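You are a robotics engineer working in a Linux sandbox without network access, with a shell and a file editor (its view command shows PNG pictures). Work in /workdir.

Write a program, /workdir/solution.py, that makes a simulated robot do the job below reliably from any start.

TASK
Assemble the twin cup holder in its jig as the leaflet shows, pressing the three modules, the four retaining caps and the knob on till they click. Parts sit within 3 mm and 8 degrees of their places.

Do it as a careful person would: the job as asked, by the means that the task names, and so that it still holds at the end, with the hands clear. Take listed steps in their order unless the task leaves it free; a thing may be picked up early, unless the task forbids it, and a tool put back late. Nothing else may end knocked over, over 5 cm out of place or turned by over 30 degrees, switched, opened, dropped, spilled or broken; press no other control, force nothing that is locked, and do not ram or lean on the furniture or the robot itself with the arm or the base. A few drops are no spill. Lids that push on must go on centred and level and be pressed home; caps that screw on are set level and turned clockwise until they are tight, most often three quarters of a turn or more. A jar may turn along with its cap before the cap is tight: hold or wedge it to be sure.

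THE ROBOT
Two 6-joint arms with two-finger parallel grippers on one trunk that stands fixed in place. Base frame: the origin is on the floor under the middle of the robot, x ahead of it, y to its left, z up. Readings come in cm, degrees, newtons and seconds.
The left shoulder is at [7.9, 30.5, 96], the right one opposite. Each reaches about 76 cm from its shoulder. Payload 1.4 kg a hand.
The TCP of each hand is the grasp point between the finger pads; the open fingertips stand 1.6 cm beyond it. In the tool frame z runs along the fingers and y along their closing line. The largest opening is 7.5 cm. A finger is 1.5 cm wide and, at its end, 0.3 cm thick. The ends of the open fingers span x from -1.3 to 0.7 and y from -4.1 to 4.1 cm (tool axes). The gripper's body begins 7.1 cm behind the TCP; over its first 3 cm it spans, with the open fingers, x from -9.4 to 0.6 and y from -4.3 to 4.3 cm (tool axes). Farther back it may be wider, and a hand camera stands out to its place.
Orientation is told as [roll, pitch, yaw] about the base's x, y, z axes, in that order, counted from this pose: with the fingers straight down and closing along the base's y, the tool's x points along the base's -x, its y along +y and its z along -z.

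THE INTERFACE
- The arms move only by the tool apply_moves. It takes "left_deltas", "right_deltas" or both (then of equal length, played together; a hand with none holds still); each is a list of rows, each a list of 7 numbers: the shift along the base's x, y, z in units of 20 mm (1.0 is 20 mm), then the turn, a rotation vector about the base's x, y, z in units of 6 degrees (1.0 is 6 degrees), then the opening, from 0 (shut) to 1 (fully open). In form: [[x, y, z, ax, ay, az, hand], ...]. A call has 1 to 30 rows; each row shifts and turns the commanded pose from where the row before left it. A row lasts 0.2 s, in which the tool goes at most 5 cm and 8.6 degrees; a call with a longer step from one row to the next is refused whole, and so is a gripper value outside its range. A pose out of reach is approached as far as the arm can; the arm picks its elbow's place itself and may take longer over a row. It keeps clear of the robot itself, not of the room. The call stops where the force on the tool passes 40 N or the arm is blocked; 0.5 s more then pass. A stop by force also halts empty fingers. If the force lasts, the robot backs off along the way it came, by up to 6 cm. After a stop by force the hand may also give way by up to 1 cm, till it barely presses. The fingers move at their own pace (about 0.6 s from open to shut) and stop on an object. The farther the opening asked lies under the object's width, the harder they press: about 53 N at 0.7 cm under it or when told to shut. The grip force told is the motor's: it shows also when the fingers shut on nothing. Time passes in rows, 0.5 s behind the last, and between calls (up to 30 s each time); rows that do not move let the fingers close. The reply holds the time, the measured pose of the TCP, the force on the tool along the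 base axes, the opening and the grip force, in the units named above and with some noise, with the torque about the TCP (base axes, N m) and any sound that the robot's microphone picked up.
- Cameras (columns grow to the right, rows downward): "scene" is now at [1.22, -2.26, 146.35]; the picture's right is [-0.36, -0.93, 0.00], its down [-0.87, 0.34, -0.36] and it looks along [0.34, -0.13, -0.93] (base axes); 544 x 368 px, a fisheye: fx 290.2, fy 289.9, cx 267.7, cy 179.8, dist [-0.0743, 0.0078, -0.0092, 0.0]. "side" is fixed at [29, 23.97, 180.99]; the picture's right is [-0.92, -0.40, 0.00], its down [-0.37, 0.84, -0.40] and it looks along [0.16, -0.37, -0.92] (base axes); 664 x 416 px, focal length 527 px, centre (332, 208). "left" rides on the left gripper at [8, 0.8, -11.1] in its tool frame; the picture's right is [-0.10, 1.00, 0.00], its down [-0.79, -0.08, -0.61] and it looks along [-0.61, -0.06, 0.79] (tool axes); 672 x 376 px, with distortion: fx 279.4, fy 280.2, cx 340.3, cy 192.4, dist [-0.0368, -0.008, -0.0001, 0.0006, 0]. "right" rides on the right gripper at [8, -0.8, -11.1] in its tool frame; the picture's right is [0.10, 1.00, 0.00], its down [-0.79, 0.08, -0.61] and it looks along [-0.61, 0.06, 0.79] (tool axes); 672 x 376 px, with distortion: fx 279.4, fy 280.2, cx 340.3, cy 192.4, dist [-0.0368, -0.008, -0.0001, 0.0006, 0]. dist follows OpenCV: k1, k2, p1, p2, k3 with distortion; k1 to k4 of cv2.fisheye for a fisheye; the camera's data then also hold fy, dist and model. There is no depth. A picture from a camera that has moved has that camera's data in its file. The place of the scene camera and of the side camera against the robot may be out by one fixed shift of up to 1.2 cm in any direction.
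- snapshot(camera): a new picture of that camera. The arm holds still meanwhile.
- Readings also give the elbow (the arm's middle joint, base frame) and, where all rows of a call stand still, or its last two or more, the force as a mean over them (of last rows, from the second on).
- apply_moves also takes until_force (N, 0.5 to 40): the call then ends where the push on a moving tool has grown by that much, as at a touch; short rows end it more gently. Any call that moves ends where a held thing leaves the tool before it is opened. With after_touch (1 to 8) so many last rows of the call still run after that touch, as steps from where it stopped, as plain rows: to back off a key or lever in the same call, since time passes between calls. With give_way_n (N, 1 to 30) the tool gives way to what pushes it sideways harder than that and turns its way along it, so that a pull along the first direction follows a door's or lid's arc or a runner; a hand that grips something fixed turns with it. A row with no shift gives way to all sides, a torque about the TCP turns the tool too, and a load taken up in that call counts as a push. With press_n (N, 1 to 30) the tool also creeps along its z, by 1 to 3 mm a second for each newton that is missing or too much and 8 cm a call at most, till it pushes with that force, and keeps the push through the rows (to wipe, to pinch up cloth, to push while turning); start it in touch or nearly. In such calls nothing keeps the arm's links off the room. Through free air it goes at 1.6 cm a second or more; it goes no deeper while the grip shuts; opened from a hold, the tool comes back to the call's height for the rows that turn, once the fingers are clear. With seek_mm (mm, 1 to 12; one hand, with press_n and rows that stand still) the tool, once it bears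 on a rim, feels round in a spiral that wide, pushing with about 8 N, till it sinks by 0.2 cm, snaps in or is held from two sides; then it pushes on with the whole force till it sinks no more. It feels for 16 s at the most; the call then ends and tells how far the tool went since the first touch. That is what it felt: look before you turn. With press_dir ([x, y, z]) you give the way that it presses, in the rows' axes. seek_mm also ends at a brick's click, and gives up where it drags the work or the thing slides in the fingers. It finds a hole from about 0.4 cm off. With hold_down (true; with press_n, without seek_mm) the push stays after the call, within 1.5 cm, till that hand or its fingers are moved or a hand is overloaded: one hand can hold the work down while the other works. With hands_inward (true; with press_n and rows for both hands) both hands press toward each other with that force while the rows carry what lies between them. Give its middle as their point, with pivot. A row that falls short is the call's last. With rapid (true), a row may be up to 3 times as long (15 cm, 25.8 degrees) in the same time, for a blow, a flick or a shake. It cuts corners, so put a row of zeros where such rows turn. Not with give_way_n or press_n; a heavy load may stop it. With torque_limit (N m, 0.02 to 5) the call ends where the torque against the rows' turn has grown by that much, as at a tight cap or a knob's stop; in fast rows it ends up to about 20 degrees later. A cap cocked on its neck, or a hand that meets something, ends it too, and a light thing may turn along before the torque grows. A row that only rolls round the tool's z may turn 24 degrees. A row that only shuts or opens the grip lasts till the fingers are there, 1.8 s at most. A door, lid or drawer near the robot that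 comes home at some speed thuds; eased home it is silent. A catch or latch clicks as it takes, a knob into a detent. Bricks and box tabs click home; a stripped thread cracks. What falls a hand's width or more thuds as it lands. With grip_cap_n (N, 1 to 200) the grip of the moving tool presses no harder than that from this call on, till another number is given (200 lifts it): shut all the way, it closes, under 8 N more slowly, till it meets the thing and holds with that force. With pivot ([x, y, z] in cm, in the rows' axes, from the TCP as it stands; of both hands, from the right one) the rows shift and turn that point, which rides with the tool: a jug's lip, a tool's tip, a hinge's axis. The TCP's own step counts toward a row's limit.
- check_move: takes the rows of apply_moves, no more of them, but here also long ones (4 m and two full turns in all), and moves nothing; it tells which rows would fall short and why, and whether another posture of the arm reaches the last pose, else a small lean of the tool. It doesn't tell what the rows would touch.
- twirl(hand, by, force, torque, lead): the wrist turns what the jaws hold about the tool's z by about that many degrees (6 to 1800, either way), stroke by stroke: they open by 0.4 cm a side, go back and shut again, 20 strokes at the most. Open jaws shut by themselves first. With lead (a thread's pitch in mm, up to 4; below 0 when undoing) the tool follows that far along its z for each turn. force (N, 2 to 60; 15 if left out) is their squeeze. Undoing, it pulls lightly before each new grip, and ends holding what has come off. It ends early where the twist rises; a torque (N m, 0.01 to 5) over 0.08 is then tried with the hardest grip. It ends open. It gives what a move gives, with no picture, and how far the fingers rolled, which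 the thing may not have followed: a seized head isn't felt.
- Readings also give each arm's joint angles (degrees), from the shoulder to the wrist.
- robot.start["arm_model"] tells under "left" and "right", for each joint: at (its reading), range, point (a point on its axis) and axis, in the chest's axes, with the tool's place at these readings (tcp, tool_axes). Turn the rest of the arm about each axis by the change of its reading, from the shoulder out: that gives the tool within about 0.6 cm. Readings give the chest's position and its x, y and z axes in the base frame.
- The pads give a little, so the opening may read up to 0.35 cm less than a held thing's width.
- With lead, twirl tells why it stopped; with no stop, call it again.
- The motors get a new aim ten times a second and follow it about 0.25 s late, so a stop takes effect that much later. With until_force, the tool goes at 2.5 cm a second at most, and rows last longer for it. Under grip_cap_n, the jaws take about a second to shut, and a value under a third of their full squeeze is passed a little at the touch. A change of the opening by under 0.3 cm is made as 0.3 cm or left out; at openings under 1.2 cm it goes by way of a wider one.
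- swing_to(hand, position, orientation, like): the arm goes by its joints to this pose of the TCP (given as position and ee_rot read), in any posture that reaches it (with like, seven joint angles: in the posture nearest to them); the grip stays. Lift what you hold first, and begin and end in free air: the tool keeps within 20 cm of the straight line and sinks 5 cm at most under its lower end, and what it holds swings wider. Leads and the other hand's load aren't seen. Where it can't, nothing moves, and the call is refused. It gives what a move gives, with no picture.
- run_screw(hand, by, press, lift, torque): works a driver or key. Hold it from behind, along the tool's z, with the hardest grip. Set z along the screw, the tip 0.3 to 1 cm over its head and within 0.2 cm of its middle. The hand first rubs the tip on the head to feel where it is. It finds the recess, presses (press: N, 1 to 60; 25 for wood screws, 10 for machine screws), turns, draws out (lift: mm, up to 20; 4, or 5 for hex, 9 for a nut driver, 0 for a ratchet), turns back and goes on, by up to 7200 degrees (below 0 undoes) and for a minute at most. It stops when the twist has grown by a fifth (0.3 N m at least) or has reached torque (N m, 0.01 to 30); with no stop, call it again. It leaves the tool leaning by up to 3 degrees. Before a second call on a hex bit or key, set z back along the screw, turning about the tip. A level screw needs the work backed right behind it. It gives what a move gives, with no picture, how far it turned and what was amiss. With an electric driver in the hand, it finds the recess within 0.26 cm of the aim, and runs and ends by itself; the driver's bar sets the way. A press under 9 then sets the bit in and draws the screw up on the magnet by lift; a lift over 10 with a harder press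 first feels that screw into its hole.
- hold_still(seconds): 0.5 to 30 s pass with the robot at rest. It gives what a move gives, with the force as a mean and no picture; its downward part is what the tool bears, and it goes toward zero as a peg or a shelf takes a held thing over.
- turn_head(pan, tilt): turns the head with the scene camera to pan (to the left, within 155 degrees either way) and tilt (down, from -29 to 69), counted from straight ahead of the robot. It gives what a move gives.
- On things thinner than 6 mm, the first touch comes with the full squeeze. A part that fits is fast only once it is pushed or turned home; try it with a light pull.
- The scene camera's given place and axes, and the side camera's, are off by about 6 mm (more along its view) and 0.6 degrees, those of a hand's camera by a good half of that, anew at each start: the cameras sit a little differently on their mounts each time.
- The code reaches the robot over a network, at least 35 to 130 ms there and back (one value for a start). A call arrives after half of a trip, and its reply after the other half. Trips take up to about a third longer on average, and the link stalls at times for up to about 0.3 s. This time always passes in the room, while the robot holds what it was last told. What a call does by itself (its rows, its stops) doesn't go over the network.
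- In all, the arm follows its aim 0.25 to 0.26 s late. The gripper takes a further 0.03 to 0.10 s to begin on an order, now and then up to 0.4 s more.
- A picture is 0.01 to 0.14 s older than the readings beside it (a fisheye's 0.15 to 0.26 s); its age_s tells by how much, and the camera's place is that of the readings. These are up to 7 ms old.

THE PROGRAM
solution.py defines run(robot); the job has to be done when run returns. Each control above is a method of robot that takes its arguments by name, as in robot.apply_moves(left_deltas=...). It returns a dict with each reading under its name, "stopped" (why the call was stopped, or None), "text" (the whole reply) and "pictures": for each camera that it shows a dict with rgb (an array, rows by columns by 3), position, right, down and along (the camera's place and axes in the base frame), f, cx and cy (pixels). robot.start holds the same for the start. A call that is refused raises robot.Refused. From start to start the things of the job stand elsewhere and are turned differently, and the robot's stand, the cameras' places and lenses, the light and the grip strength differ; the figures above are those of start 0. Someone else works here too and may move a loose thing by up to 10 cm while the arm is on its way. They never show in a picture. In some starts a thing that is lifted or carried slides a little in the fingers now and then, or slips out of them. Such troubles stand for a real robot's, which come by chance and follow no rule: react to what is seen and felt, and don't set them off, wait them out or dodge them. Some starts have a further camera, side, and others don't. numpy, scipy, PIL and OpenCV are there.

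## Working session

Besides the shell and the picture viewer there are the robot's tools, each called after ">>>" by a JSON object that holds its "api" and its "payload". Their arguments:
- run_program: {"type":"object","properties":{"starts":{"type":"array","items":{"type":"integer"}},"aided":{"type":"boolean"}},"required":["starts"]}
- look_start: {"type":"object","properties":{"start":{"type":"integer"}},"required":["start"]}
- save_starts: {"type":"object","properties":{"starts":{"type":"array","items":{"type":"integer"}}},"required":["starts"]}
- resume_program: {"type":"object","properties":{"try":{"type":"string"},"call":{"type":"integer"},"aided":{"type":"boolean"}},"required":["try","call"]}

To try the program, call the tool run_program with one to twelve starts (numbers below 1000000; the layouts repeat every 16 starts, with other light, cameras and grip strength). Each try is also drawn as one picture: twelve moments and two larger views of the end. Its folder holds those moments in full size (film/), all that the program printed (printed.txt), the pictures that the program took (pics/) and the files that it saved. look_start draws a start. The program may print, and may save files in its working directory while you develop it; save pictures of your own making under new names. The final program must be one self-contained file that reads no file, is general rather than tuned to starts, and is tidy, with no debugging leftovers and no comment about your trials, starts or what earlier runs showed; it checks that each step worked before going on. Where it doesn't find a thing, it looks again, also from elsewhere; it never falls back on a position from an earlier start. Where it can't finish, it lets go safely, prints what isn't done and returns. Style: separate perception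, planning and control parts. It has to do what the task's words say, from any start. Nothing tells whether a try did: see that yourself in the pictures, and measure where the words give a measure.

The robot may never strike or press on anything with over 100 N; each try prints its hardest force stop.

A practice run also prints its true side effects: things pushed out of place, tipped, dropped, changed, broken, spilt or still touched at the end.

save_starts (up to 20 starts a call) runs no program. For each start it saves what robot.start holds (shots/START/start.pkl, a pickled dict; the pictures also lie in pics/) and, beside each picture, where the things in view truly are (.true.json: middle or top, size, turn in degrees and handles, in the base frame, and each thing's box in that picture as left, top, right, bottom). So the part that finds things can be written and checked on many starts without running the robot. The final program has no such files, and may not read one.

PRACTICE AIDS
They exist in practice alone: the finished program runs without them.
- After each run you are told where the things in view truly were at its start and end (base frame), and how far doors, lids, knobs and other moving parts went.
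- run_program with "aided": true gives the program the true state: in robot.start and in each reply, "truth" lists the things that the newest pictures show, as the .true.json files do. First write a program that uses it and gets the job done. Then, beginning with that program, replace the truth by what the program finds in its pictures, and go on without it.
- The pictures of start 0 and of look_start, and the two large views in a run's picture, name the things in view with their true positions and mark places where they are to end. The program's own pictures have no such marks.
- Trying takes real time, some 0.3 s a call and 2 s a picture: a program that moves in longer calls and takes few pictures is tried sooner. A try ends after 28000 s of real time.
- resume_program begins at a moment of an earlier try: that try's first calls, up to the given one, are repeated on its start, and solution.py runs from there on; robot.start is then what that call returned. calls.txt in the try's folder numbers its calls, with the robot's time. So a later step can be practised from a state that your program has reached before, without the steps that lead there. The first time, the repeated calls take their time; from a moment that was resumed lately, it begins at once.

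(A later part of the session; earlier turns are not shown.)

```bash
cd /workdir/dev/src; cat 40_edges.py 45_search.py 47_finding.py 50_calibration.py
```

```text
# ======================================================================================
# Perception: pictures and edge fitting
# ======================================================================================

class Picture:
    """One camera picture with its lens model and the camera's pose in the base frame."""

    def __init__(self, data, where=None):
        self.rgb = np.ascontiguousarray(data["rgb"])
        self.size = np.array(self.rgb.shape[1::-1])
        self.focal = np.array([data["f"], data.get("fy", data["f"])])
        self.middle = np.array([data["cx"], data["cy"]])
        self.lens, self.dist = data.get("model"), data.get("dist")
        told = pose(np.array([data["right"], data["down"], data["along"]]).T, data["position"])
        self.pose = told if where is None else where
        self.tone = self.rgb.astype(np.float32)
        self.covered = np.zeros(self.rgb.shape[:2], np.uint8)

    def _distort(self, flat):
        x, y = flat[..., 0], flat[..., 1]
        r2 = x * x + y * y
        if self.lens == "fisheye":
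            r = np.sqrt(r2) + 1e-9
            t = np.arctan(r)
            return flat * (t * (1 + sum(k * t ** (2 * i + 2) for i, k in enumerate(self.dist))) / r)[..., None]
        if self.lens == "radial":
            k1, k2, p1, p2, k3 = self.dist
            q = np.minimum(r2, 3.5)
            scale = 1 + q * (k1 + q * (k2 + q * k3))
            return np.stack([x * scale + 2 * p1 * x * y + p2 * (r2 + 2 * x * x),
                             y * scale + p1 * (r2 + 2 * y * y) + 2 * p2 * x * y], -1)
        return flat

    def project(self, points):
        local = (points - self.pose[:3, 3]) @ self.pose[:3, :3]
        return self._distort(local[..., :2] / np.maximum(local[..., 2:], 1e-2)) * self.focal + self.middle

    def rays(self, pixels):
        """Directions in the base frame along which the pixels look."""
        wanted = (np.asarray(pixels, float) - self.middle) / self.focal
        flat = wanted.copy()
        for _ in range(30):
            flat += wanted - self._distort(flat)
        return unit(np.concatenate([flat, np.ones_like(flat[..., :1])], -1) @ self.pose[:3, :3].T)

    def at_height(self, pixels, height):
        rays, eye = self.rays(pixels), self.pose[:3, 3]
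        return eye + rays * (height - eye[2]) / np.minimum(rays[..., 2:], -1e-3)

    def shows(self, pixels, border=3):
        """Which pixels lie in the picture and off the robot's own hand."""
        inside = ((pixels > border) & (pixels < self.size - 1 - border)).all(-1)
        index = np.clip(pixels + 0.5, 0, self.size - 1).astype(int)
        return inside & (self.covered[index[..., 1], index[..., 0]] == 0)

    def sample(self, image, pixels, method=cv2.INTER_LINEAR):
        grid = pixels.astype(np.float32).reshape(len(pixels), -1, 2)
        values = cv2.remap(image, grid[..., 0], grid[..., 1], method, borderMode=cv2.BORDER_REPLICATE)
        return values.reshape(pixels.shape[:-1] + image.shape[2:])

    def normals(self, points, tangents):
        """Pixels of edge points, and the unit normals of the edges in the picture."""
        pixels = self.project(points)
        along = unit(self.project(points + 0.01 * tangents) - pixels)
        return pixels, along[..., ::-1] * (1, -1)

    def slopes(self, points, normals):
        """Pixels that each point moves along its normal for each cm along the base axes."""
        pixels = self.project(points)
        return np.stack([((self.project(points + 0.01 * axis) - pixels) * normals).sum(1) / 0.01
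                         for axis in np.eye(3)], 1)

    def cover_hand(self, tool, opening):
        """Marks the pixels that the camera's own gripper hides."""
        body = np.array(list(itertools.product((0.8, -9.0), (-4.5, 4.5), (-6.7, -10.0))))
        for corners in (*on_both_fingers(FINGER_POINT, opening), *on_both_fingers(FINGER_ROOT, opening), body):
            outline = cv2.convexHull(np.int32(np.clip(self.project(carry(tool, corners)), -2000, 2000)))
            cv2.fillConvexPoly(self.covered, outline, 1)
        self.covered = cv2.dilate(self.covered, np.ones((5, 5), np.uint8))

    def shadow_of(self, bodies):
        """The pixels that the (shape, pose) pairs fill, holes and all."""
        filled = np.zeros_like(self.covered)
        for shape, where in bodies:
            for prism in shape.prisms:
                corners = carry(where, prism.vertices())
                ahead = corners[(corners - self.pose[:3, 3]) @ self.pose[:3, 2] > 1]
                if len(ahead):
                    cv2.fillConvexPoly(filled, cv2.convexHull(np.int32(np.clip(self.project(ahead), -2000, 2000))), 1)
        return filled > 0

    def edge_strength(self, pixels, normals, reach):
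        """Offsets along the normals, how fast tone and colour change there, and the brightness there."""
        offsets = np.arange(-reach - 1, reach + 1.01, 0.5)
        line = pixels[:, None] + offsets[:, None] * normals[:, None]
        along = (normals[:, ::-1] * (1, -1))[:, None]
        profile = sum(self.sample(self.tone, line + k * along, cv2.INTER_CUBIC) for k in (-1, 0, 1)) / 3
        slope = (profile[:, 4:] - profile[:, :-4]) / 2
        grey = slope.mean(2)
        change = np.sqrt(grey ** 2 + 2 * ((slope - grey[..., None]) ** 2).mean(2))
        return offsets[2:-2], change, profile[:, 2:-2].mean(2) + 25

    def find_edges(self, pixels, normals, reach):
        """For each point the offset of the likeliest edge along its normal, and that edge's strength."""
        offsets, change, level = self.edge_strength(pixels, normals, reach)
        peaks = np.zeros_like(change)
        inner = change[:, 1:-1]
        peaks[:, 1:-1] = inner / level[:, 1:-1] * ((inner > change[:, :-2]) & (inner >= change[:, 2:]))
        best = (np.sqrt(peaks) * np.exp(-(offsets / reach) ** 2)).argmax(1).clip(1, len(offsets) - 2)
        row = np.arange(len(pixels))
        before, peak, after = (change[row, best + k] for k in (-1, 0, 1))
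        fine = 0.25 * (before - after) / np.minimum(before - 2 * peak + after, -1e-9)
        return offsets[best] + np.clip(fine, -0.5, 0.5), peaks[row, best]


@dataclass
class Fit:
    pose: np.ndarray
    support: float = 0.0        # share of the edges in view that the picture bears out
    count: int = 0              # edge points in view
    information: np.ndarray = None


EDGE_FLOOR = 0.018


def edges_in_view(picture, shape, where, others=()):
    """Indices of the shape's edge points that neither it nor the other (shape, pose) pairs hide."""
    eye = picture.pose[:3, 3]
    index = shape.seen_edges(carry(inverse(where), eye))
    index = index[picture.shows(picture.project(carry(where, shape.points[index])))]
    for other, there in others:
        into = inverse(there)
        index = index[~other.hides(carry(into @ where, shape.points[index]), carry(into, eye))]
    return index


def spread(shifts, turns, axes=None):
    """Information matrix of a pose known to these deviations, along the given axes."""
    root = np.diag(1 / np.r_[np.broadcast_to(shifts, 3), np.broadcast_to(turns, 3)])
    if axes is not None:
        root = root @ np.kron(np.eye(2), axes.T)
    return root.T @ root


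def robust_step(slopes, offsets, trust, reach, prior, strayed):
    """The step that best explains the offsets that agree with each other, and its information matrix."""
    step = np.zeros(6)
    for width in (1.0, 0.5, 0.3, 0.2, 0.2):
        weights = trust / (1 + ((offsets - slopes @ step) / (width * reach)) ** 2)
        information = slopes.T @ (slopes * weights[:, None])
        step = np.linalg.solve(information + prior, slopes.T @ (weights * offsets) - prior @ strayed)
    return step, information


def fit_edges(picture, shape, start, prior, others=(), reaches=(6, 4, 3, 2, 2), expected=None):
    """Pose at which the shape's edges best match the picture; prior holds it to the expected pose."""
    expected = start if expected is None else expected
    now, index = start, ()
    for count, reach in enumerate(reaches):
        if count in (0, 2):
            index = edges_in_view(picture, shape, now, others)
        if len(index) < 8:
            return Fit(start)
        points = carry(now, shape.points[index])
        pixels, normals = picture.normals(points, shape.tangents[index] @ now[:3, :3].T)
        offsets, strength = picture.find_edges(pixels, normals, reach)
        by_point = picture.slopes(points, normals)
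        slopes = np.c_[by_point, np.cross(points - now[:3, 3], by_point) * DEG]
        trust = np.clip(strength / EDGE_FLOOR - 0.6, 0, 2) / 2 / (0.5 + 0.1 * reach) ** 2
        step, information = robust_step(slopes, offsets, trust, reach, prior, gap(now, expected))
        now = nudge(now, step)
    borne_out = (np.abs(offsets - slopes @ step) < 0.7) & (strength > EDGE_FLOOR)
    return Fit(now, borne_out.mean(), len(index), information)


# ======================================================================================
# Perception: searching for outlines
# ======================================================================================

class PlanView:
    """A picture as seen from straight above on a level plane, and the edges in it."""

    def __init__(self, picture, low, high, height, cell):
        self.low, self.cell = np.asarray(low, float), cell
        xs, ys = (np.arange(a, b, cell) for a, b in zip(low, high))
        self.points = np.stack(np.broadcast_arrays(xs[None], ys[:, None], height), -1)
        self.pixels = picture.project(self.points)
        self.valid = picture.shows(self.pixels, 1).astype(np.float32)
        self.grey = picture.sample(picture.tone, self.pixels).mean(2)

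    def edge_field(self, blur, full=0.04):
        """Each cell's edge as a vector at twice its angle, of length one at full contrast."""
        tone = cv2.GaussianBlur(np.log(self.grey + 25), (0, 0), blur)
        across, down = (cv2.Sobel(tone, -1, *order) * (blur / 8) for order in ((1, 0), (0, 1)))
        square = across ** 2 + down ** 2
        scale = self.valid / (square + full ** 2)
        return (across ** 2 - down ** 2) * scale, 2 * across * down * scale

    def match(self, field, points, tangents):
        """How well the edges bear out an outline whose origin lies at each cell, from -1 to 1."""
        half = int(np.abs(points[:, :2]).max() / self.cell) + 2
        cells = np.rint(points[:, :2] / self.cell).astype(int) + half
        angle = 2 * np.arctan2(tangents[:, 0], -tangents[:, 1])
        sums = []
        for image, weights in zip((*field, self.valid), (np.cos(angle), np.sin(angle), 1.0)):
            kernel = np.zeros((2 * half + 1,) * 2, np.float32)
            np.add.at(kernel, (cells[:, 1], cells[:, 0]), weights)
            sums.append(cv2.filter2D(image, -1, kernel, borderType=cv2.BORDER_CONSTANT))
        return (sums[0] + sums[1]) / np.maximum(sums[2], 0.6 * len(points))

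    def peaks(self, score, floor, apart, most):
        """The cells of the highest separate peaks."""
        size = 2 * int(apart / self.cell) + 1
        rows, columns = np.nonzero((score == cv2.dilate(score, np.ones((size, size), np.uint8))) & (score > floor))
        order = np.argsort(-score[rows, columns])[:most]
        return list(zip(rows[order], columns[order]))


def search_outline(picture, shape, low, high, levels, yaws, cell, most=3):
    """The likeliest level poses of a shape, by the rims of its top face, with that face at one of the levels."""
    top = shape.prisms[0].high
    rim = (np.abs(shape.points[:, 2] - top) < 1e-3)
    found = []
    for level in levels:
        view = PlanView(picture, low, high, level, cell)
        field = view.edge_field(1.3)
        for yaw in yaws:
            turned = rot(2, yaw)
            score = view.match(field, shape.points[rim] @ turned.T, shape.tangents[rim] @ turned.T)
            found += [(score[k], pose(turned, view.points[k] - top * Z_AXIS)) for k in view.peaks(score, 0, 3, 1)]
    found.sort(key=lambda item: -item[0])
    return found[:most]


def fit_housing(picture, expected, doubt, hiders=()):
    """The housing's pose in a picture whose camera is known to about doubt (cm, at the housing)."""
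    prior = spread(2 * doubt + 0.2, 3 * doubt + 0.5)
    best = fit_edges(picture, HOUSING, expected, prior, hiders) if doubt < 0.6 else Fit(expected)
    if best.support < 0.6:
        reach = 14 + 2 * doubt
        levels = expected[2, 3] + np.array([0, -0.8, 0.8]) * doubt
        yaws = heading(expected) + np.linspace(-3, 3, 5) * min(doubt, 3)
        for _, start in search_outline(picture, HOUSING, expected[:2, 3] - reach, expected[:2, 3] + reach,
                                       levels, yaws, 0.25):
            fit = fit_edges(picture, HOUSING, start, prior, hiders, (10, 8, 6, 4, 3, 2, 2))
            best = max(best, fit, key=lambda f: f.support)
    return best


def fit_camera_mount(picture, mount, opening):
    """The camera's pose in the tool frame, from the outlines of the dark fingers against what lies behind."""
    pieces = [(a + (b - a) * t, unit(b - a), outward) for line, outward in ((FINGER_FRONT, 1), (FINGER_BACK, -1))
              for a, b in zip(line, line[1:]) for t in (0.125, 0.375, 0.625, 0.875)]
    points, tangents, outward = (np.array(column) for column in zip(*pieces))
    points = on_both_fingers(points, opening).reshape(-1, 3)
    tangents, outward = on_both_fingers(tangents, 0).reshape(-1, 3), np.r_[outward, -outward]
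    prior, now, grey = spread(0.3, 0.25), mount, picture.tone.mean(2)
    for reach in (16, 10, 6, 3, 2, 2):
        picture.pose = now
        pixels, normals = picture.normals(points, tangents)
        normals *= np.sign(((picture.project(points + 0.01 * outward[:, None] * Y_AXIS) - pixels) * normals)
                           .sum(1, keepdims=True))
        offsets = np.arange(-reach - 1, reach + 1.01, 0.25)
        profile = picture.sample(grey, pixels[:, None] + offsets[:, None] * normals[:, None], cv2.INTER_CUBIC)
        rise, offsets = profile[:, 8:] - profile[:, :-8], offsets[4:-4]
        best = (rise * np.exp(-0.5 * (offsets / reach) ** 2)).argmax(1)
        by_point = -picture.slopes(points, normals)
        slopes = np.c_[by_point, np.cross(points - now[:3, 3], by_point) * DEG]
        trust = (rise.max(1) > 12) / 0.5 ** 2
        step, information = robust_step(slopes, offsets[best], trust, reach, prior, gap(now, mount))
        now = nudge(now, step)
    return Fit(now, np.mean((np.abs(offsets[best] - slopes @ step) < 0.7) & (trust > 0)), len(points), information)


# ======================================================================================
# Perception: finding the parts
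# ======================================================================================

HUES = {"orange": (5, 36), "yellow": (40, 68), "green": (100, 170), "blue": (190, 240)}
COLOURS = ["plain", "dark", *HUES]


def colour_map(picture):
    """Each pixel's index in COLOURS, judged against the light table."""
    tone = cv2.GaussianBlur(picture.tone, (0, 0), 0.7)
    few = tone[::4, ::4].reshape(-1, 3)
    grey = few.mean(1)
    white = np.median(few[(np.ptp(few, axis=1) < 0.35 * grey) & (grey >= np.median(grey))], 0)
    hue, saturation, value = cv2.split(cv2.cvtColor(tone * (white.mean() / white), cv2.COLOR_RGB2HSV))
    around = cv2.morphologyEx(cv2.resize(value, None, fx=0.25, fy=0.25, interpolation=cv2.INTER_AREA),
                              cv2.MORPH_CLOSE, np.ones((25, 25), np.uint8))
    colours = (value < 0.52 * cv2.resize(around, value.shape[::-1])).astype(np.uint8)
    vivid = (saturation > 0.33) & (saturation * value > 22)
    for name, (low, high) in HUES.items():
        colours[vivid & (hue > low) & (hue < high)] = COLOURS.index(name)
    return colours


@dataclass(eq=False)
class Sighting:
    kind: Kind
    fit: Fit
    score: float
    distance: float
    margin: float = 1.0     # by how much it beats the best unlike pose

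    @property
    def middle(self):
        return carry(self.fit.pose, self.kind.shape.centre)


class Finder:
    """Finds parts in one picture. Hiders are (shape, pose) pairs that may stand in the way."""

    def __init__(self, picture, hiders=()):
        self.picture, self.hiders, self.eye = picture, list(hiders), picture.pose[:3, 3]
        self.colours = colour_map(picture)

    def _skin_in_view(self, shape, poses):
        """For a stack of poses: the pixels of the skin points, the area each shows, and the colour there."""
        points = carry(poses, shape.skin)
        toward = self.eye - points
        depth = -toward @ self.picture.pose[:3, 2]
        facing = np.maximum((shape.skin_normals @ np.swapaxes(poses[..., :3, :3], -1, -2) * toward).sum(-1), 0)
        area = facing * (shape.prisms[0].spacing * self.picture.focal[0]) ** 2 / np.maximum(depth, 1) ** 3
        pixels = self.picture.project(points)
        index = np.clip(pixels + 0.5, 0, self.picture.size - 1).astype(int)
        return pixels, area * self.picture.shows(pixels, 1), self.colours[index[..., 1], index[..., 0]]

    @staticmethod
    def _agreement(shape, area, seen):
        """The share of the main colour's area that shows it, and a bonus or malus for the other colours."""
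        main = shape.prisms[0].colour
        shares = []
        for colour in dict.fromkeys(p.colour for p in shape.prisms):
            own = area * (shape.colours == colour)
            right = seen == COLOURS.index(colour) if colour in (main, "blue", "dark") else seen != COLOURS.index(main)
            if colour == main == "plain":
                right = seen <= 1
            shares.append(((own * right).sum(-1) / np.maximum(own.sum(-1), 1e-6), own.sum(-1) / (area.sum(-1) + 1e-6)))
        return shares[0][0], sum((share - 0.7) * np.minimum(12 * part, 0.5) for share, part in shares[1:])

    def judge(self, kind, start, prior, reaches=(5, 3, 2, 2), expected=None):
        """Fits the part from a pose, and scores it by its edges and its colours (from 0 to about 1)."""
        shape = kind.shape
        near = [(other, there) for other, there in self.hiders
                if segment_gap(there[:3, 3], self.eye, start[:3, 3]) < other.radius + shape.radius + 1]
        fit = fit_edges(self.picture, shape, start, prior, near, reaches, expected)
        _, area, seen = self._skin_in_view(shape, fit.pose)
        facing = np.flatnonzero(area > 0)
        for other, there in [(shape, fit.pose), *near]:
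            into = inverse(there)
            area[facing[other.hides(carry(into @ fit.pose, shape.skin[facing]), carry(into, self.eye))]] = 0
        share, bonus = self._agreement(shape, area, seen)
        in_view = min(1.0, fit.count / (0.6 * len(shape.seen_edges(carry(inverse(fit.pose), self.eye))) + 1))
        score = (fit.support * share + 0.5 * bonus) * in_view
        return Sighting(kind, fit, score, norm(carry(fit.pose, shape.centre) - self.eye))

    def on_table(self, kind, starts, doubt=0.25):
        """The best fit among poses on the table, with its margin over those that lie another way."""
        found = sorted((self.judge(kind, start, spread((1, 1, doubt), (0.7, 0.7, 12))) for start in starts),
                       key=lambda s: -s.score)
        unlike = [s for s in found if turn_between(kind, s.fit.pose, found[0].fit.pose) > 25]
        found[0].margin = found[0].score - unlike[0].score if unlike else 1.0
        return found[0]

    def _poses_for_blob(self, kind, pixels, rests, most=6):
        """The poses on the table at which the part best covers a blob of its colour."""
        shape, centre, poses = kind.shape, pixels.mean(0), []
        main = shape.colours == kind.colour
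        for rest in rests:
            height = carry(kind.rests[rest], shape.centre)[2]
            place = self.picture.at_height(centre, height)
            stack = kind.lying(rest, kind.yaws(rest, 15.0), place)
            shown, area, _ = self._skin_in_view(shape, stack)
            middles = (shown * (area * main)[..., None]).sum(1) / ((area * main).sum(1, keepdims=True) + 1e-6)
            stack[:, :3, 3] += place - self.picture.at_height(middles, height)
            poses.append(stack)
        poses = np.concatenate(poses)
        _, area, seen = self._skin_in_view(shape, poses)
        share, bonus = self._agreement(shape, area, seen)
        size = (area * main).sum(1)
        scores = share * size / np.maximum(size + len(pixels) - share * size, size) + 0.5 * bonus
        chosen = []
        for k in np.argsort(-scores):
            if len(chosen) < most and scores[k] > 0.35 and all(turn_between(kind, poses[k], c) > 25 for c in chosen):
                chosen.append(poses[k])
        return chosen

    def _by_colour(self, kind, low, high, rests):
        mask = (self.colours == COLOURS.index(kind.colour)) & (self.picture.covered == 0)
        if kind.colour == "dark":
            mask &= ~self.picture.shadow_of(self.hiders)
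        _, labels, stats, centres = cv2.connectedComponentsWithStats(
            cv2.morphologyEx(mask.astype(np.uint8), cv2.MORPH_OPEN, np.ones((2, 2), np.uint8), anchor=(0, 0)))
        places = self.picture.at_height(centres, TABLE_Z + 1.2)
        depth = (places - self.eye) @ self.picture.pose[:3, 2]
        usual = len(kind.shape.skin) / 4 * (kind.shape.prisms[0].spacing * self.picture.focal[0]) ** 2
        sizes = stats[:, cv2.CC_STAT_AREA] / (usual * norm(places - self.eye, axis=1) / depth ** 3)
        for k in np.flatnonzero((places[:, :2] > low).all(1) & (places[:, :2] < high).all(1)
                                & (sizes > 0.25) & (sizes < 3.5)):
            pixels = np.argwhere(labels == k)[:, ::-1].astype(float)
            pieces = [pixels]
            if sizes[k] > 1.2 and len(kind.places) > 1:
                along = (pixels - pixels.mean(0)) @ np.linalg.svd(pixels - pixels.mean(0), False)[2][0]
                pieces += [pixels[along < 0], pixels[along >= 0]]
            yield from filter(None, (self._poses_for_blob(kind, piece, rests) for piece in pieces))

    def _by_outline(self, kind, low, high):
        top = kind.shape.prisms[0].high
        rim = np.abs(kind.shape.points[:, 2] - top) < 1e-3
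        small = kind.shape.radius < 2
        view = PlanView(self.picture, low, high, TABLE_Z + top, 0.13 if small else 0.25)
        field = view.edge_field(1.2, 0.012 if kind.colour == "plain" else 0.04)
        yaws = np.arange(0, 180, 15 if kind.shape.radius < 6 else 4) if kind.folds else [0]
        scores = np.array([view.match(field, kind.shape.points[rim] @ rot(2, yaw).T,
                                      kind.shape.tangents[rim] @ rot(2, yaw).T) for yaw in yaws])
        for cell in view.peaks(scores.max(0), 0.3 if small else 0.22, 1.2 if small else 3, 2 * len(kind.places) + 6):
            yaw = yaws[scores[:, cell[0], cell[1]].argmax()]
            yield [kind.lying(0, yaw + half, view.points[cell]) for half in ((0, 180) if kind.folds == 1 else (0,))]

    def find(self, kind, low, high, tumbled=False, doubt=0.25):
        """Sightings of a kind on the table, between two corners; tumbled ones may lie any way."""
        if kind.colour == "plain" or kind.shape.radius > 3:
            candidates = self._by_outline(kind, low, high)
        else:
            usual = [1] if kind.clicks else []
            candidates = self._by_colour(kind, low, high, range(len(kind.rests)) if tumbled else [0, *usual])
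        found = []
        for sighting in sorted((self.on_table(kind, starts, doubt) for starts in candidates), key=lambda s: -s.score):
            if sighting.score > 0.3 and all(norm(sighting.middle - s.middle) > 1.3 for s in found):
                found.append(sighting)
        return found


def segment_gap(point, start, end):
    along = np.clip((point - start) @ (end - start) / ((end - start) @ (end - start)), 0, 1)
    return norm(start + along * (end - start) - point)


def turn_between(kind, a, b):
    """The angle between two poses of a part, its symmetry allowed for."""
    traces = np.einsum("sij,ij->s", a[:3, :3] @ kind.symmetries[:, :3, :3], b[:3, :3])
    return np.arccos(np.clip((traces.max() - 1) / 2, -1, 1)) / DEG


# ======================================================================================
# Perception: where the hand truly is
# ======================================================================================

class Calibration:
    """How one arm's true joints and camera differ from its readings, learned from known things in view.

    The values are a shift of the arm's base, a step of the camera on its mount, and for each joint
    an offset, the play toward its last motion, the sag under load and the play toward that load.
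    """

    USUAL = np.r_[np.zeros(15), -0.18, -0.07, -0.03, -0.02, -0.08, -0.05, 0, 0.09, 0, 0.35, 0.2, 0, 0, 0, 0, 0.02, 0.05, 0]
    DOUBT = np.r_[3, 3, 0.2, np.full(6, np.inf), 2, 1.5, 1.5, 4, 3, 3, np.full(6, 0.05),
                  0.01, 0.04, 0.1, 0.2, 0.2, 0.2, 0.01, 0.01, 0.01, 0.05, 0.05, 0.05]
    SCATTER = np.diag([0.04, 0.04, 0.04, 0.12, 0.12, 0.12]) ** 2

    def __init__(self, hand, mount):
        self.hand, self.mount = hand, mount.pose
        self.values, self.views = self.USUAL.copy(), []
        unsure = np.linalg.inv(mount.information + spread(0.3, 0.25)) + np.linalg.inv(spread(0.05, 0.1))
        self.prior = np.diag(self.DOUBT ** -2.0)
        self.prior[3:9, 3:9] = np.linalg.inv(unsure)

    def _traits(self, q, trend):
        load = weight_torques(self.hand, q)
        return np.stack([np.ones_like(load), trend + 0 * load, load, np.tanh(load / 0.05)], -2)

    def _tool(self, values, q, traits):
        return shift(*values[:3]) @ forward(self.hand, q + (values[9:].reshape(4, 6) * traits).sum(-2))

    def tool(self, q, trend):
        """The tool's true pose at these readings, the joints having last moved with that trend."""
        return self._tool(self.values, q, self._traits(q, trend))

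    def camera(self):
        """The camera's true pose in the tool frame."""
        return nudge(self.mount, self.values[3:9])

    def rough_readings(self, tool):
        return backward(self.hand, shift(*-self.values[:3]) @ tool) - self.values[9:15]

    def readings(self, tool, trend=0.0):
        """The joint readings at which the tool truly has that pose; NaN where it is out of reach."""
        true = backward(self.hand, shift(*-self.values[:3]) @ tool)
        return true - (self.values[9:].reshape(4, 6) * self._traits(true - self.values[9:15], trend)).sum(-2)

    def learn(self, q, trend, picture, fit, truth, unsure=0.0):
        """Takes in that a thing fitted in the picture truly has a pose (known but for the variances unsure)."""
        camera = truth @ inverse(fit.pose) @ picture.pose
        to_camera = lever(camera[:3, 3] - truth[:3, 3])
        variance = np.linalg.inv(fit.information + spread(50, 100)) + np.eye(6) * unsure
        weight = np.linalg.cholesky(np.linalg.inv(to_camera @ variance @ to_camera.T + self.SCATTER)).T
        self.views.append((q, self._traits(q, trend), camera, weight))
        self.views = self.views[:15] + self.views[15:][-60:]
        qs, traits, cameras, weights = (np.array(column) for column in zip(*self.views))

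        def misfit(values):
            errors = gap(self._tool(values, qs, traits) @ nudge(self.mount, values[3:9]), cameras)
            return (weights @ errors[..., None])[..., 0]

        errors = misfit(self.values)
        slopes = np.stack([misfit(self.values + step) - errors for step in np.eye(len(self.values)) * 0.01], -1) * 100
        trust = np.ones(len(qs))
        for _ in range(4):
            weighted = (slopes * trust[:, None, None]).reshape(-1, len(self.values))
            step = -np.linalg.solve(weighted.T @ slopes.reshape(weighted.shape) + self.prior,
                                    weighted.T @ errors.ravel() + self.prior @ (self.values - self.USUAL))
            trust = 1 / (1 + ((errors + slopes @ step) ** 2).sum(1) / 25)
        self.values = self.values + step
```

```bash
cd /workdir/dev/src; cat 60_clearance.py 62_grasps.py 70_arm.py; cd ..; cat build.py rec.py exp_data.py
```

```text
# ======================================================================================
# Planning: clearance
# ======================================================================================

PARK = {hand: pose(attitude(0), (26, 33 * side, 99)) for hand, side in SIDE.items()}
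NEVER = 1e3     # the cost of what can't be done


class Area:
    """The convex hull of some places."""

    def __init__(self, places):
        corners = cv2.convexHull(np.float32(places)[:, :2])[:, 0]
        corners = cv2.approxPolyDP(corners, 0.3, True)[:, 0]
        self.normals = unit(np.roll(corners, -1, 0) - corners)[:, ::-1] * (1, -1)
        self.offsets = (self.normals * corners).sum(1)

    def beyond(self, points):
        """How far the points lie outside, as seen from above."""
        return (points[..., :2] @ self.normals.T - self.offsets).max(-1)


class Relief:
    """The heights of the things on the table, on a grid, widened by three margins."""

    LOW, CELL, SIZE = np.array([10.0, -75.0]), 0.125, np.array([680, 1080])
    TIGHT, NEAR, WIDE = range(3)

    def __init__(self, bodies):
        heights = np.full(self.SIZE, TABLE_Z, np.float32)
        for shape, where in bodies:
            points = carry(where, shape.skin)
            np.maximum.at(heights, self._cells(points), points[:, 2].astype(np.float32))
        self.layers = [cv2.dilate(heights, np.ones((size, size), np.uint8)) for size in (3, 7, 17)]

    def _cells(self, points):
        cells = np.clip((points[..., :2] - self.LOW) / self.CELL, 0, self.SIZE - 1).astype(np.int32)
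        return cells[..., 0], cells[..., 1]

    def height(self, points, layer):
        return self.layers[layer][self._cells(points)]

    def clearance(self, points, layer):
        """The least height of each cloud of points over the relief."""
        return (points[..., 2] - self.height(points, layer)).min(-1)


class Space:
    """Rates the poses of the hands by the arms' reach, by the things on the table and by the room.

    Nothing is known of the room beyond the area in which the job's things lie, so the hands keep to it.
    """

    def __init__(self, relief, ground, calibrations):
        self.relief, self.calibrations = relief, calibrations
        self.air = {hand: Area(np.vstack([ground, BASE[hand][:2] + circle(12, step=45),
                                          PARK[hand][:2, 3] + circle(12, step=45)])) for hand in HANDS}

    def posture_cost(self, hand, tools):
        q = self.calibrations[hand].rough_readings(tools)
        room = np.minimum(q - JOINT_LOW, JOINT_HIGH - q) / (1, 1, 3.5, 1, 1, 1)
        cost = (np.maximum(12 - room, 0) ** 2).sum(-1) / 20
        return np.where(room.min(-1) > 4, cost, NEVER), q

    def body_cost(self, hand, tools, q, margin=0.7):
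        """The cost of the gripper's body, the camera and the wrist being where they are."""
        (_, _, _, centre), wrist, _ = links(hand, q + self.calibrations[hand].values[9:15])
        wrist = pose(wrist, centre + self.calibrations[hand].values[:3])
        points = np.concatenate([carry(tools, BODY_CLOUD), carry(wrist, WRIST_CLOUD)], -2)
        free = self.relief.clearance(points, Relief.WIDE) - margin
        outside = self.air[hand].beyond(points).max(-1)
        other = PARK[HANDS[1 - HANDS.index(hand)]][:2, 3]
        apart = norm(np.maximum((points[..., :2] - other) * (1, -SIDE[hand]) * (1, -1), 0), axis=-1).min(-1)
        cost = np.maximum(1 - free, 0) + 0.4 * np.maximum(outside - 1.5, 0) ** 2
        return np.where((free > 0) & (apart > 18), cost, NEVER)

    def finger_cost(self, tools, openings):
        points = finger_points(tools, openings)
        tight, near = (self.relief.clearance(points, layer) for layer in (Relief.TIGHT, Relief.NEAR))
        return np.where(tight > -0.06, 1.5 * (near < -0.06), NEVER)

    def cost(self, hand, tools, openings=None, lift=3.0):
        """The cost of each tool pose in a stack, reached from above; the fingers count if openings are given."""
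        cost, q = self.posture_cost(hand, tools)
        live = np.flatnonzero(cost < NEVER)
        cost[live] = np.maximum(cost[live], self.posture_cost(hand, lifted(tools[live], lift))[0])
        for chunk in np.array_split(live, len(live) // 2000 + 1):
            cost[chunk] += self.body_cost(hand, tools[chunk], q[chunk])
            if openings is not None:
                chunk = chunk[cost[chunk] < NEVER]
                cost[chunk] += self.finger_cost(tools[chunk], np.broadcast_to(openings, len(tools))[chunk])
        return cost


# ======================================================================================
# Planning: grasps and regrasps
# ======================================================================================

ANGLE_STEP = 5.0
OPENING_MARGIN, RELEASE_MARGIN = 1.2, 0.7
MOVE_COST = 5.0


class Grasps:
    """Tool poses in a part's frame: each of its grips, from either side, at every angle about the closing line."""

    def __init__(self, kind):
        angles = np.arange(0, 360, ANGLE_STEP)
        poses = []
        for grip, side in itertools.product(kind.grips, (1, -1)):
            frame = np.array([np.cross(side * grip.axis, -Z_AXIS), side * grip.axis, -Z_AXIS]).T
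            poses.append(pose(frame @ rot(1, angles), grip.point) @ shift(*-PAD))
        self.poses = np.concatenate(poses)
        self.widths, self.costs = (np.repeat(values, 2 * len(angles)) for values in
                                   zip(*((grip.width, grip.cost) for grip in kind.grips)))
        free = kind.shape.distance(finger_points(self.poses, self.widths + 0.25)).min(1)
        self.costs = self.costs + NEVER * (free < -0.03)

    @staticmethod
    def turned(values, steps):
        """For each grasp, the value of the grasp that lies so many angle steps on."""
        by_angle = values.reshape(*values.shape[:-1], -1, round(360 / ANGLE_STEP))
        return np.roll(by_angle, -steps, -1).reshape(values.shape)


GRASPS = {kind: Grasps(kind) for kind in KINDS.values()}


@dataclass
class Move:
    """One pick and place: the tool's pose in the part's frame, and the pose that the part is brought to."""
    hand: str
    grasp: np.ndarray
    width: float
    goal: np.ndarray
    cost: float
    place: int = None       # the index of the place in the housing; None for a stop on the table
    release: float = 0.0    # how far above its place it has to be let go


def lean_of(tools):
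    return np.arccos(np.clip(-tools[..., 2, 2], -1, 1)) / DEG


class Router:
    """Finds the cheapest way for a part into the housing, with stops on the table to take it anew."""

    TILTS = (0, 1, -1, 2, -2)       # angle steps by which a part may lean when it is set down

    def __init__(self, kind, space, ground, housing):
        self.kind, self.space, self.ground, self.housing = kind, space, Area(ground), housing
        self.grasps = GRASPS[kind]

    def _rate(self, poses, grasps, widths, costs, extra):
        """Costs by part pose, hand and grasp, and for each the best of the part's like turns."""
        turns = self.kind.symmetries
        total = np.full((len(poses), len(HANDS), len(grasps), len(turns)), NEVER, np.float32)
        ups = np.einsum("sj,kji->ski", poses[:, 2, :3], turns[:, :3, :3])
        level = np.abs(ups @ grasps[:, :3, 1].T) < 0.3
        s, k, g = np.nonzero(level & (ups @ grasps[:, :3, 2].T < -0.4) & (costs < NEVER))
        tools = (poses[:, None] @ turns)[s, k] @ grasps[g]
        for h, hand in enumerate(HANDS):
            openings = None if widths is None else widths[g]
            total[s, h, g, k] = self.space.cost(hand, tools, openings) + costs[g] + extra(tools)
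        return total.min(-1), total.argmin(-1)

    def _on_table(self, poses, grasps, widths, costs, alone=False):
        def extra(tools):
            lowest = carry(tools, FINGER_CLOUD[:10] * (1, 0, 1))[..., 2].min(-1)
            return (lean_of(tools) / 60) ** 2 + NEVER * (alone & (lowest < TABLE_Z - 0.06))
        return self._rate(poses, grasps, None if alone else widths + OPENING_MARGIN, costs, extra)

    def _fitting(self, places, grasps, widths, costs):
        """The best cost of fitting the part by hand and grasp, and the goal, place and release height for it."""
        heights = np.arange(0, self.kind.spare + 0.01, 0.5)
        options = list(itertools.product(places, heights))
        poses = np.array([self.housing @ lifted(self.kind.places[place], height) for place, height in options])

        def extra(tools):
            return (np.abs(lean_of(tools) - 12) / 16) ** 2 + (np.maximum(tools[:, 2, 0] * 10, 0) / 4) ** 2

        cost, turns = self._rate(poses, grasps, widths + RELEASE_MARGIN, costs, extra)
        cost += np.array([0.6 * height for _, height in options])[:, None, None]
        best = cost.argmin(0)

        def move(h, g, grasp, total):
            place, height = options[best[h, g]]
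            goal = self.housing @ self.kind.places[place] @ self.kind.symmetries[turns[best[h, g], h, g]]
            return Move(HANDS[h], grasp, widths[g], goal @ inverse(grasp @ inverse(grasps[g])), total, place, height)
        return cost.min(0), move

    def _stops(self, rests, most=7):
        """Poses at which the part can be set down, on a few free spots well within reach."""
        kind, relief = self.kind, self.space.relief
        grid = np.stack(np.meshgrid(np.arange(30, 66, 1.5), np.arange(-55, 40, 1.5), [0.0]), -1).reshape(-1, 3)
        reach = np.min([norm(grid[:, :2] - BASE[hand][:2], axis=1) for hand in HANDS], axis=0)
        width = np.ptp(kind.shape.vertices[:, 1]) / 2 if kind.shape.radius > 3 else kind.shape.radius
        rings = np.c_[np.vstack([circle(r, step=15) for r in np.arange(0.5, width + 2.0)]), np.zeros(
            24 * len(np.arange(0.5, width + 2.0)))]
        free = relief.height(grid[:, None] + rings, Relief.WIDE).max(1) < TABLE_Z + 0.1
        grid, reach = (values[free & (self.ground.beyond(grid) < 1.0 - width)] for values in (grid, reach))
        spots = []
        merit = -np.abs(reach - 40) / 3 - np.abs(grid[:, 1] - self.housing[1, 3]) / 15
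        while len(spots) < most and len(grid):
            apart = np.min([norm(grid - spot, axis=1) for spot in spots], axis=0) if spots else 0
            spots.append(grid[np.argmax(merit + np.minimum(apart, 12))])
        poses = [kind.lying(rest, kind.yaws(rest, 15.0), spot) for rest in rests for spot in spots]
        poses = np.concatenate(poses) if poses else np.zeros((0, 4, 4))
        points = carry(poses, kind.shape.skin[::7])
        fits = (relief.height(points, Relief.WIDE).max(1) < TABLE_Z + 0.1) & (self.ground.beyond(points).max(1) < 1.5)
        return poses[fits]

    def _via_stops(self, start, fitting):
        """Stops on the table, and by stop, hand and grasp the cost of going on by way of it."""
        grasps, kind = self.grasps, self.kind
        rest = int(np.argmin([start[2, :3] @ down for down in kind.downs]))
        sideways = [k for k, down in enumerate(kind.downs) if not down[2]][:1] * bool(kind.downs[rest][2] > 0)
        stops = self._stops({0, rest, *sideways})
        taking, turns = self._on_table(stops, grasps.poses, grasps.widths, grasps.costs, alone=True)
        tilts = self.TILTS if len(kind.downs) > 1 else self.TILTS[:1]
        setting = np.array([Grasps.turned(taking, tilt) + 0.4 * tilt ** 2 for tilt in tilts])
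        tilt, setting = np.array(tilts)[setting.argmin(0)], setting.min(0)
        onward = fitting
        for _ in range(4):
            via = MOVE_COST + setting + (taking + onward).min((1, 2), keepdims=True, initial=NEVER)
            onward = np.minimum(fitting, via.min(0, initial=NEVER))

        def move(h, g, grasp, total):
            s = via[:, h, g].argmin()
            like = Grasps.turned(np.arange(len(grasps.poses)), tilt[s, h, g])[g]
            tool = stops[s] @ kind.symmetries[turns[s, h, like]] @ grasps.poses[like]
            goal = tool @ inverse(grasp)
            goal = lifted(goal, TABLE_Z - carry(goal, kind.shape.vertices)[:, 2].min())
            return Move(HANDS[h], grasp, grasps.widths[g], goal, total)
        return via.min(0, initial=NEVER), move

    def direct_costs(self, start, places):
        """For each place the cost of bringing the part there in one move."""
        grasps = self.grasps
        taking = self._on_table(start[None], grasps.poses, grasps.widths, grasps.costs)[0][0]
        usable = grasps.costs + NEVER * (taking.min(0) >= NEVER)
        return [(taking + self._fitting([place], grasps.poses, grasps.widths, usable)[0]).min() for place in places]

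    def first_move(self, start, places):
        """The first move of the best way from a pose to one of the places."""
        grasps = self.grasps
        taking, turns = (values[0] for values in self._on_table(start[None], grasps.poses, grasps.widths, grasps.costs))
        ways = [self._fitting(places, grasps.poses, grasps.widths, grasps.costs)]
        if (taking + ways[0][0]).min() > taking.min() + ways[0][0].min() + MOVE_COST:
            ways.append(self._via_stops(start, ways[0][0]))
        onward, move = min(ways, key=lambda way: (taking + way[0]).min())
        h, g = np.unravel_index((taking + onward).argmin(), taking.shape)
        return move(h, g, self.kind.symmetries[turns[h, g]] @ grasps.poses[g], (taking + onward)[h, g])


# ======================================================================================
# Control: one arm
# ======================================================================================

class Halted(Exception):
    """A move was stopped before its end."""


class Arm:
    """Moves one arm by its joints, aiming past each target by what the joint's friction holds back."""

    FRICTION = np.array([0.37, 1.6, 1.0, 0.77, 0.6, 0.66])
    DROOP = np.array([0.0, -0.3, 0.0, -0.12, 0.0, 0.05])

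    def __init__(self, robot, hand):
        self.robot, self.hand = robot, hand
        self.grip, self.trend = MAX_OPENING, np.zeros(6)
        self.reply = self.q = self.width = self.aim = self.lag = None
        self._read(robot.start)
        mount = fit_camera_mount(Picture(robot.start["pictures"][hand]), camera_mount(hand), self.width)
        self.calibration = Calibration(hand, mount)

    @property
    def tool(self):
        return self.calibration.tool(self.q, self.trend)

    def _read(self, reply):
        """Takes the joint angles from a reply, refined by the finer figures of the tool's pose."""
        side, angles = SIDE[self.hand], reply[self.hand + "_joint angles"]
        q = np.array([-side * angles[0], angles[1], angles[3], angles[4], side * (angles[5] - 90), side * angles[6]])
        rotation = Rotation.from_euler("xyz", reply[self.hand + "_ee_rot"], degrees=True).as_matrix() @ FINGERS_DOWN
        points, axes, _, tool = joint_axes(self.hand, q)
        scale = np.repeat([3.0, 1.0], 3)
        slopes = np.c_[np.cross(axes, tool[:3, 3] - points) * DEG, axes] * scale
        error = gap(pose(rotation, reply[self.hand + "_position"]), tool) * scale
        q = q + np.linalg.solve(slopes @ slopes.T + np.eye(6), slopes @ error)
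        if self.q is not None:
            self.trend = np.clip(self.trend + np.where(np.abs(q - self.q) > 0.1, (q - self.q) / 0.2, 0), -1, 1)
        self.reply, self.q, self.width = reply, q, reply[self.hand + "_width"]

    def take_over(self):
        """Sets the robot's commanded pose to where the arm is, so that it is known from here on."""
        self.aim = forward(self.hand, self.q)
        self.lag = np.zeros(6)
        angles = Rotation.from_matrix(self.aim[:3, :3] @ FINGERS_DOWN).as_euler("xyz", degrees=True)
        self._read(self.robot.swing_to(hand=self.hand, position=self.aim[:3, 3].tolist(), orientation=angles.tolist(),
                                       like=list(self.reply[self.hand + "_joint angles"])))

    def _rows(self, aims):
        rows = []
        for aim in aims:
            step = gap(aim, self.aim)
            count = int(max(norm(step[:3]) / 4.9, norm(step[3:]) / 8.5)) + 1
            rows += [[*(step / count / np.repeat([2, 6], 3)).tolist(), self.grip / MAX_OPENING]] * count
            self.aim = aim
        return rows

    def _send(self, rows, **options):
        for first in range(0, len(rows), 30):
            self._read(self.robot.apply_moves(**{self.hand + "_deltas": rows[first:first + 30]}, **options))
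            if self.reply["stopped"]:
                raise Halted(self.reply["stopped"])

    def follow(self, targets, rest=1):
        """Runs through the joint targets, one a row, and rests for some rows."""
        here, lag, aims = self.q, backward(self.hand, self.aim) - self.q, []
        for target in targets:
            moving = np.abs(target - here) > 0.02
            lag = np.where(moving, self.DROOP + np.sign(target - here) * self.FRICTION, lag)
            here = np.where(moving, target, here)
            aims.append(forward(self.hand, here + lag))
        self._send(self._rows(aims + aims[-1:] * rest))

    def glide(self, waypoints, rest=1, pace=1.0):
        """Moves smoothly through the joint waypoints."""
        path = np.array([self.q, *waypoints])
        tools = forward(self.hand, path)
        steps = gap(tools[1:], tools[:-1])
        rows = np.max([norm(steps[:, :3], axis=1) / 4, norm(steps[:, 3:], axis=1) / 7,
                       np.abs(np.diff(path, axis=0)).max(1) / 7], axis=0) / pace
        marks = np.r_[0, np.cumsum(rows + 1e-6)]
        count = int(marks[-1] + min(2.0, 2 * marks[-1])) + 1
        speed = np.minimum(np.minimum(np.arange(1, count + 1), np.arange(count, 0, -1)), 3)
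        places = np.cumsum(speed) / speed.sum() * marks[-1]
        self.follow(np.stack([np.interp(places, marks, joint) for joint in path.T], 1), rest)

    def look(self):
        """A picture from the hand's camera, placed by the calibration."""
        picture = Picture(self.robot.snapshot(camera=self.hand)["pictures"][self.hand])
        self.place(picture)
        picture.cover_hand(self.tool, self.width)
        return picture

    def place(self, picture):
        picture.pose = self.tool @ self.calibration.camera()


import sys,glob
src=''.join(open(f).read() for f in sorted(glob.glob('/workdir/dev/src/*.py')))
open('/workdir/dev/lib.py','w').write(src)
if len(sys.argv)>1:
    extra='' if sys.argv[1]=='final' else '\n'+open(f'/workdir/dev/{sys.argv[1]}.py').read()
    open('/workdir/solution.py','w').write(src.rstrip('\n')+'\n'+extra)
"""Development wrapper: records every call and reply to log.pkl."""
import pickle, time, atexit
class Rec:
    def __init__(s, robot):
        s._r=robot; s.start=robot.start; s.Refused=robot.Refused; s.log=[('start',{},robot.start,0.0)]; s.t0=time.time()
        s.f=open('log.pkl','wb'); pickle.dump(s.log[0],s.f); s.n=0
    def __getattr__(s,name):
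        fn=getattr(s._r,name)
        def call(**kw):
            s.n+=1
            r=fn(**kw)
            q=dict(r)
            pickle.dump((name,kw,q,time.time()-s.t0),s.f); s.f.flush()
            return r
        return call
    def note(s,tag,**kw):
        pickle.dump(('note:'+tag,kw,{},time.time()-s.t0),s.f); s.f.flush()
def load(path):
    out=[]
    with open(path+'/log.pkl','rb') as f:
        while True:
            try: out.append(pickle.load(f))
            except (EOFError,pickle.UnpicklingError): return out
import sys,time,pickle; sys.path.insert(0,'/workdir/dev'); import rec
np.set_printoptions(precision=2,suppress=True,linewidth=170)
HIST=[]
class XArm(Arm):
    def follow(s,targets,rest=1):
        q0=s.q; l0=backward(s.hand,s.aim)-s.q; Arm.follow(s,targets,rest); HIST.append((s.hand,q0,targets[-1],s.q,backward(s.hand,s.aim),len(targets),rest,l0))
def okq(q,m=3): return np.isfinite(q).all() and (q>JOINT_LOW+m).all() and (q<JOINT_HIGH-m).all() and q[2]>28
def run(robot):
    robot=rec.Rec(robot); t0=time.time(); rng=np.random.default_rng(1)
    arms={h:XArm(robot,h) for h in HANDS}; H=None; first={}
    for h,a in arms.items():
        p=Picture(robot.start['pictures'][h]); a.place(p); p.cover_hand(a.tool,a.width)
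        F=search_outline(p,HOUSING,(25,-55),(80,40),HOUSING_TOP+np.array([-2,0,2]),np.arange(-110,-69,4),.3)
        f=max((fit_housing(p,w,1.5) for v,w in F[:2]),key=lambda f:f.support); first[h]=(p,f)
    good=[f for p,f in first.values() if f.support>.7]
    H=pose(rot(2,np.mean([heading(f.pose) for f in good])),np.r_[np.mean([f.pose[:2,3] for f in good],0),HOUSING_TOP])
    for h,a in arms.items():
        p,f=first[h]
        if f.support>.7:
            for k in range(2): a.calibration.views=[]; a.calibration.learn(a.q,a.trend,p,f,H)
        a.take_over()
    robot.note('H',H=H)
    def goto(a,T,rest=1):
        q=a.calibration.readings(T)
        if not okq(q): return False
        a.glide([q],rest); return True
    def shot(a,tag,doubt):
        robot.note(tag,q=a.q,trend=a.trend,tool=a.tool,width=a.width); p=a.look(); f=fit_housing(p,H,doubt)
        if f.support>.7 and f.count>200: a.calibration.learn(a.q,a.trend,p,f,H)
        open('fits.txt','a').write(f'{a.hand} {tag} {f.support:.2f} {f.count} {gap(f.pose,H)}\n')
    def park(a): a.grip=0.; goto(a,pose(attitude(0,0),(26,33*SIDE[a.hand],99)))
    for a in arms.values(): park(a)
    for h,a in arms.items():
        ys=(-5,12,30) if h=='left' else (-8,-24,-40)
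        for x,y,lean,z in [(42,y,12,96) for y in ys]+[(58,y,28,95) for y in ys[::-1]]:
            if goto(a,pose(attitude(0,lean),(x,y,z))): shot(a,'survey',1.5)
        n=0; a.grip=4.
        for k in range(4000):
            T=pose(attitude(rng.uniform(-110,110),rng.uniform(-10,35),rng.uniform(-8,8)),carry(H,[rng.uniform(-9,9),rng.uniform(-5,5),rng.uniform(7,10)]))
            if okq(a.calibration.readings(T)):
                goto(a,T); shot(a,'house',.5); n+=1
                if n>=(12 if h=='right' else 8): break
        if h=='right':
            T=pose(attitude(0,15),(48,-22,89)); goto(a,T,2); robot.note('steps')
            for sg in (1,-1):
                a.follow([a.q+sg*1.0],2)
                for st in (.05,.05,.1,.1,.2,.2,.4):
                    q0=a.q; aim=backward(h,a.aim)+sg*st; a._send(a._rows([forward(h,aim)]*2)); open('fits.txt','a').write(f'step {sg*st} {a.q-q0} lag {aim-a.q}\n')
            for k in range(10): a.follow([a.q+rng.normal(0,.3,6)],1)
        tr=robot.start['truth']; done=set()
        for t in sorted(tr,key=lambda t:t['name']):
            c=np.array(t['centre']); side='left' if c[1]>0 else 'right'
            if side!=h or t['name'] in done or 'finger' in t['name']: continue
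            done.add(t['name']); n=0
            for k in range(300):
                T=pose(attitude(rng.uniform(-70,70),rng.uniform(0,40)),c*[1,1,0]+[0,0,88]); 
                T[:3,3]-=T[:3,2]*[6,6,0]
                if okq(a.calibration.readings(T)) and T[1,3]>-44 and T[0,3]<64:
                    goto(a,T); shot(a,t['name'],.5); n+=1
                    if n>=2: break
        goto(a,pose(attitude(0,15),(44,20*SIDE[h],96))); park(a)
        print(h,a.calibration.values[:21])
    pickle.dump(HIST,open('hist.pkl','wb')); print('time',time.time()-t0,t0)
```

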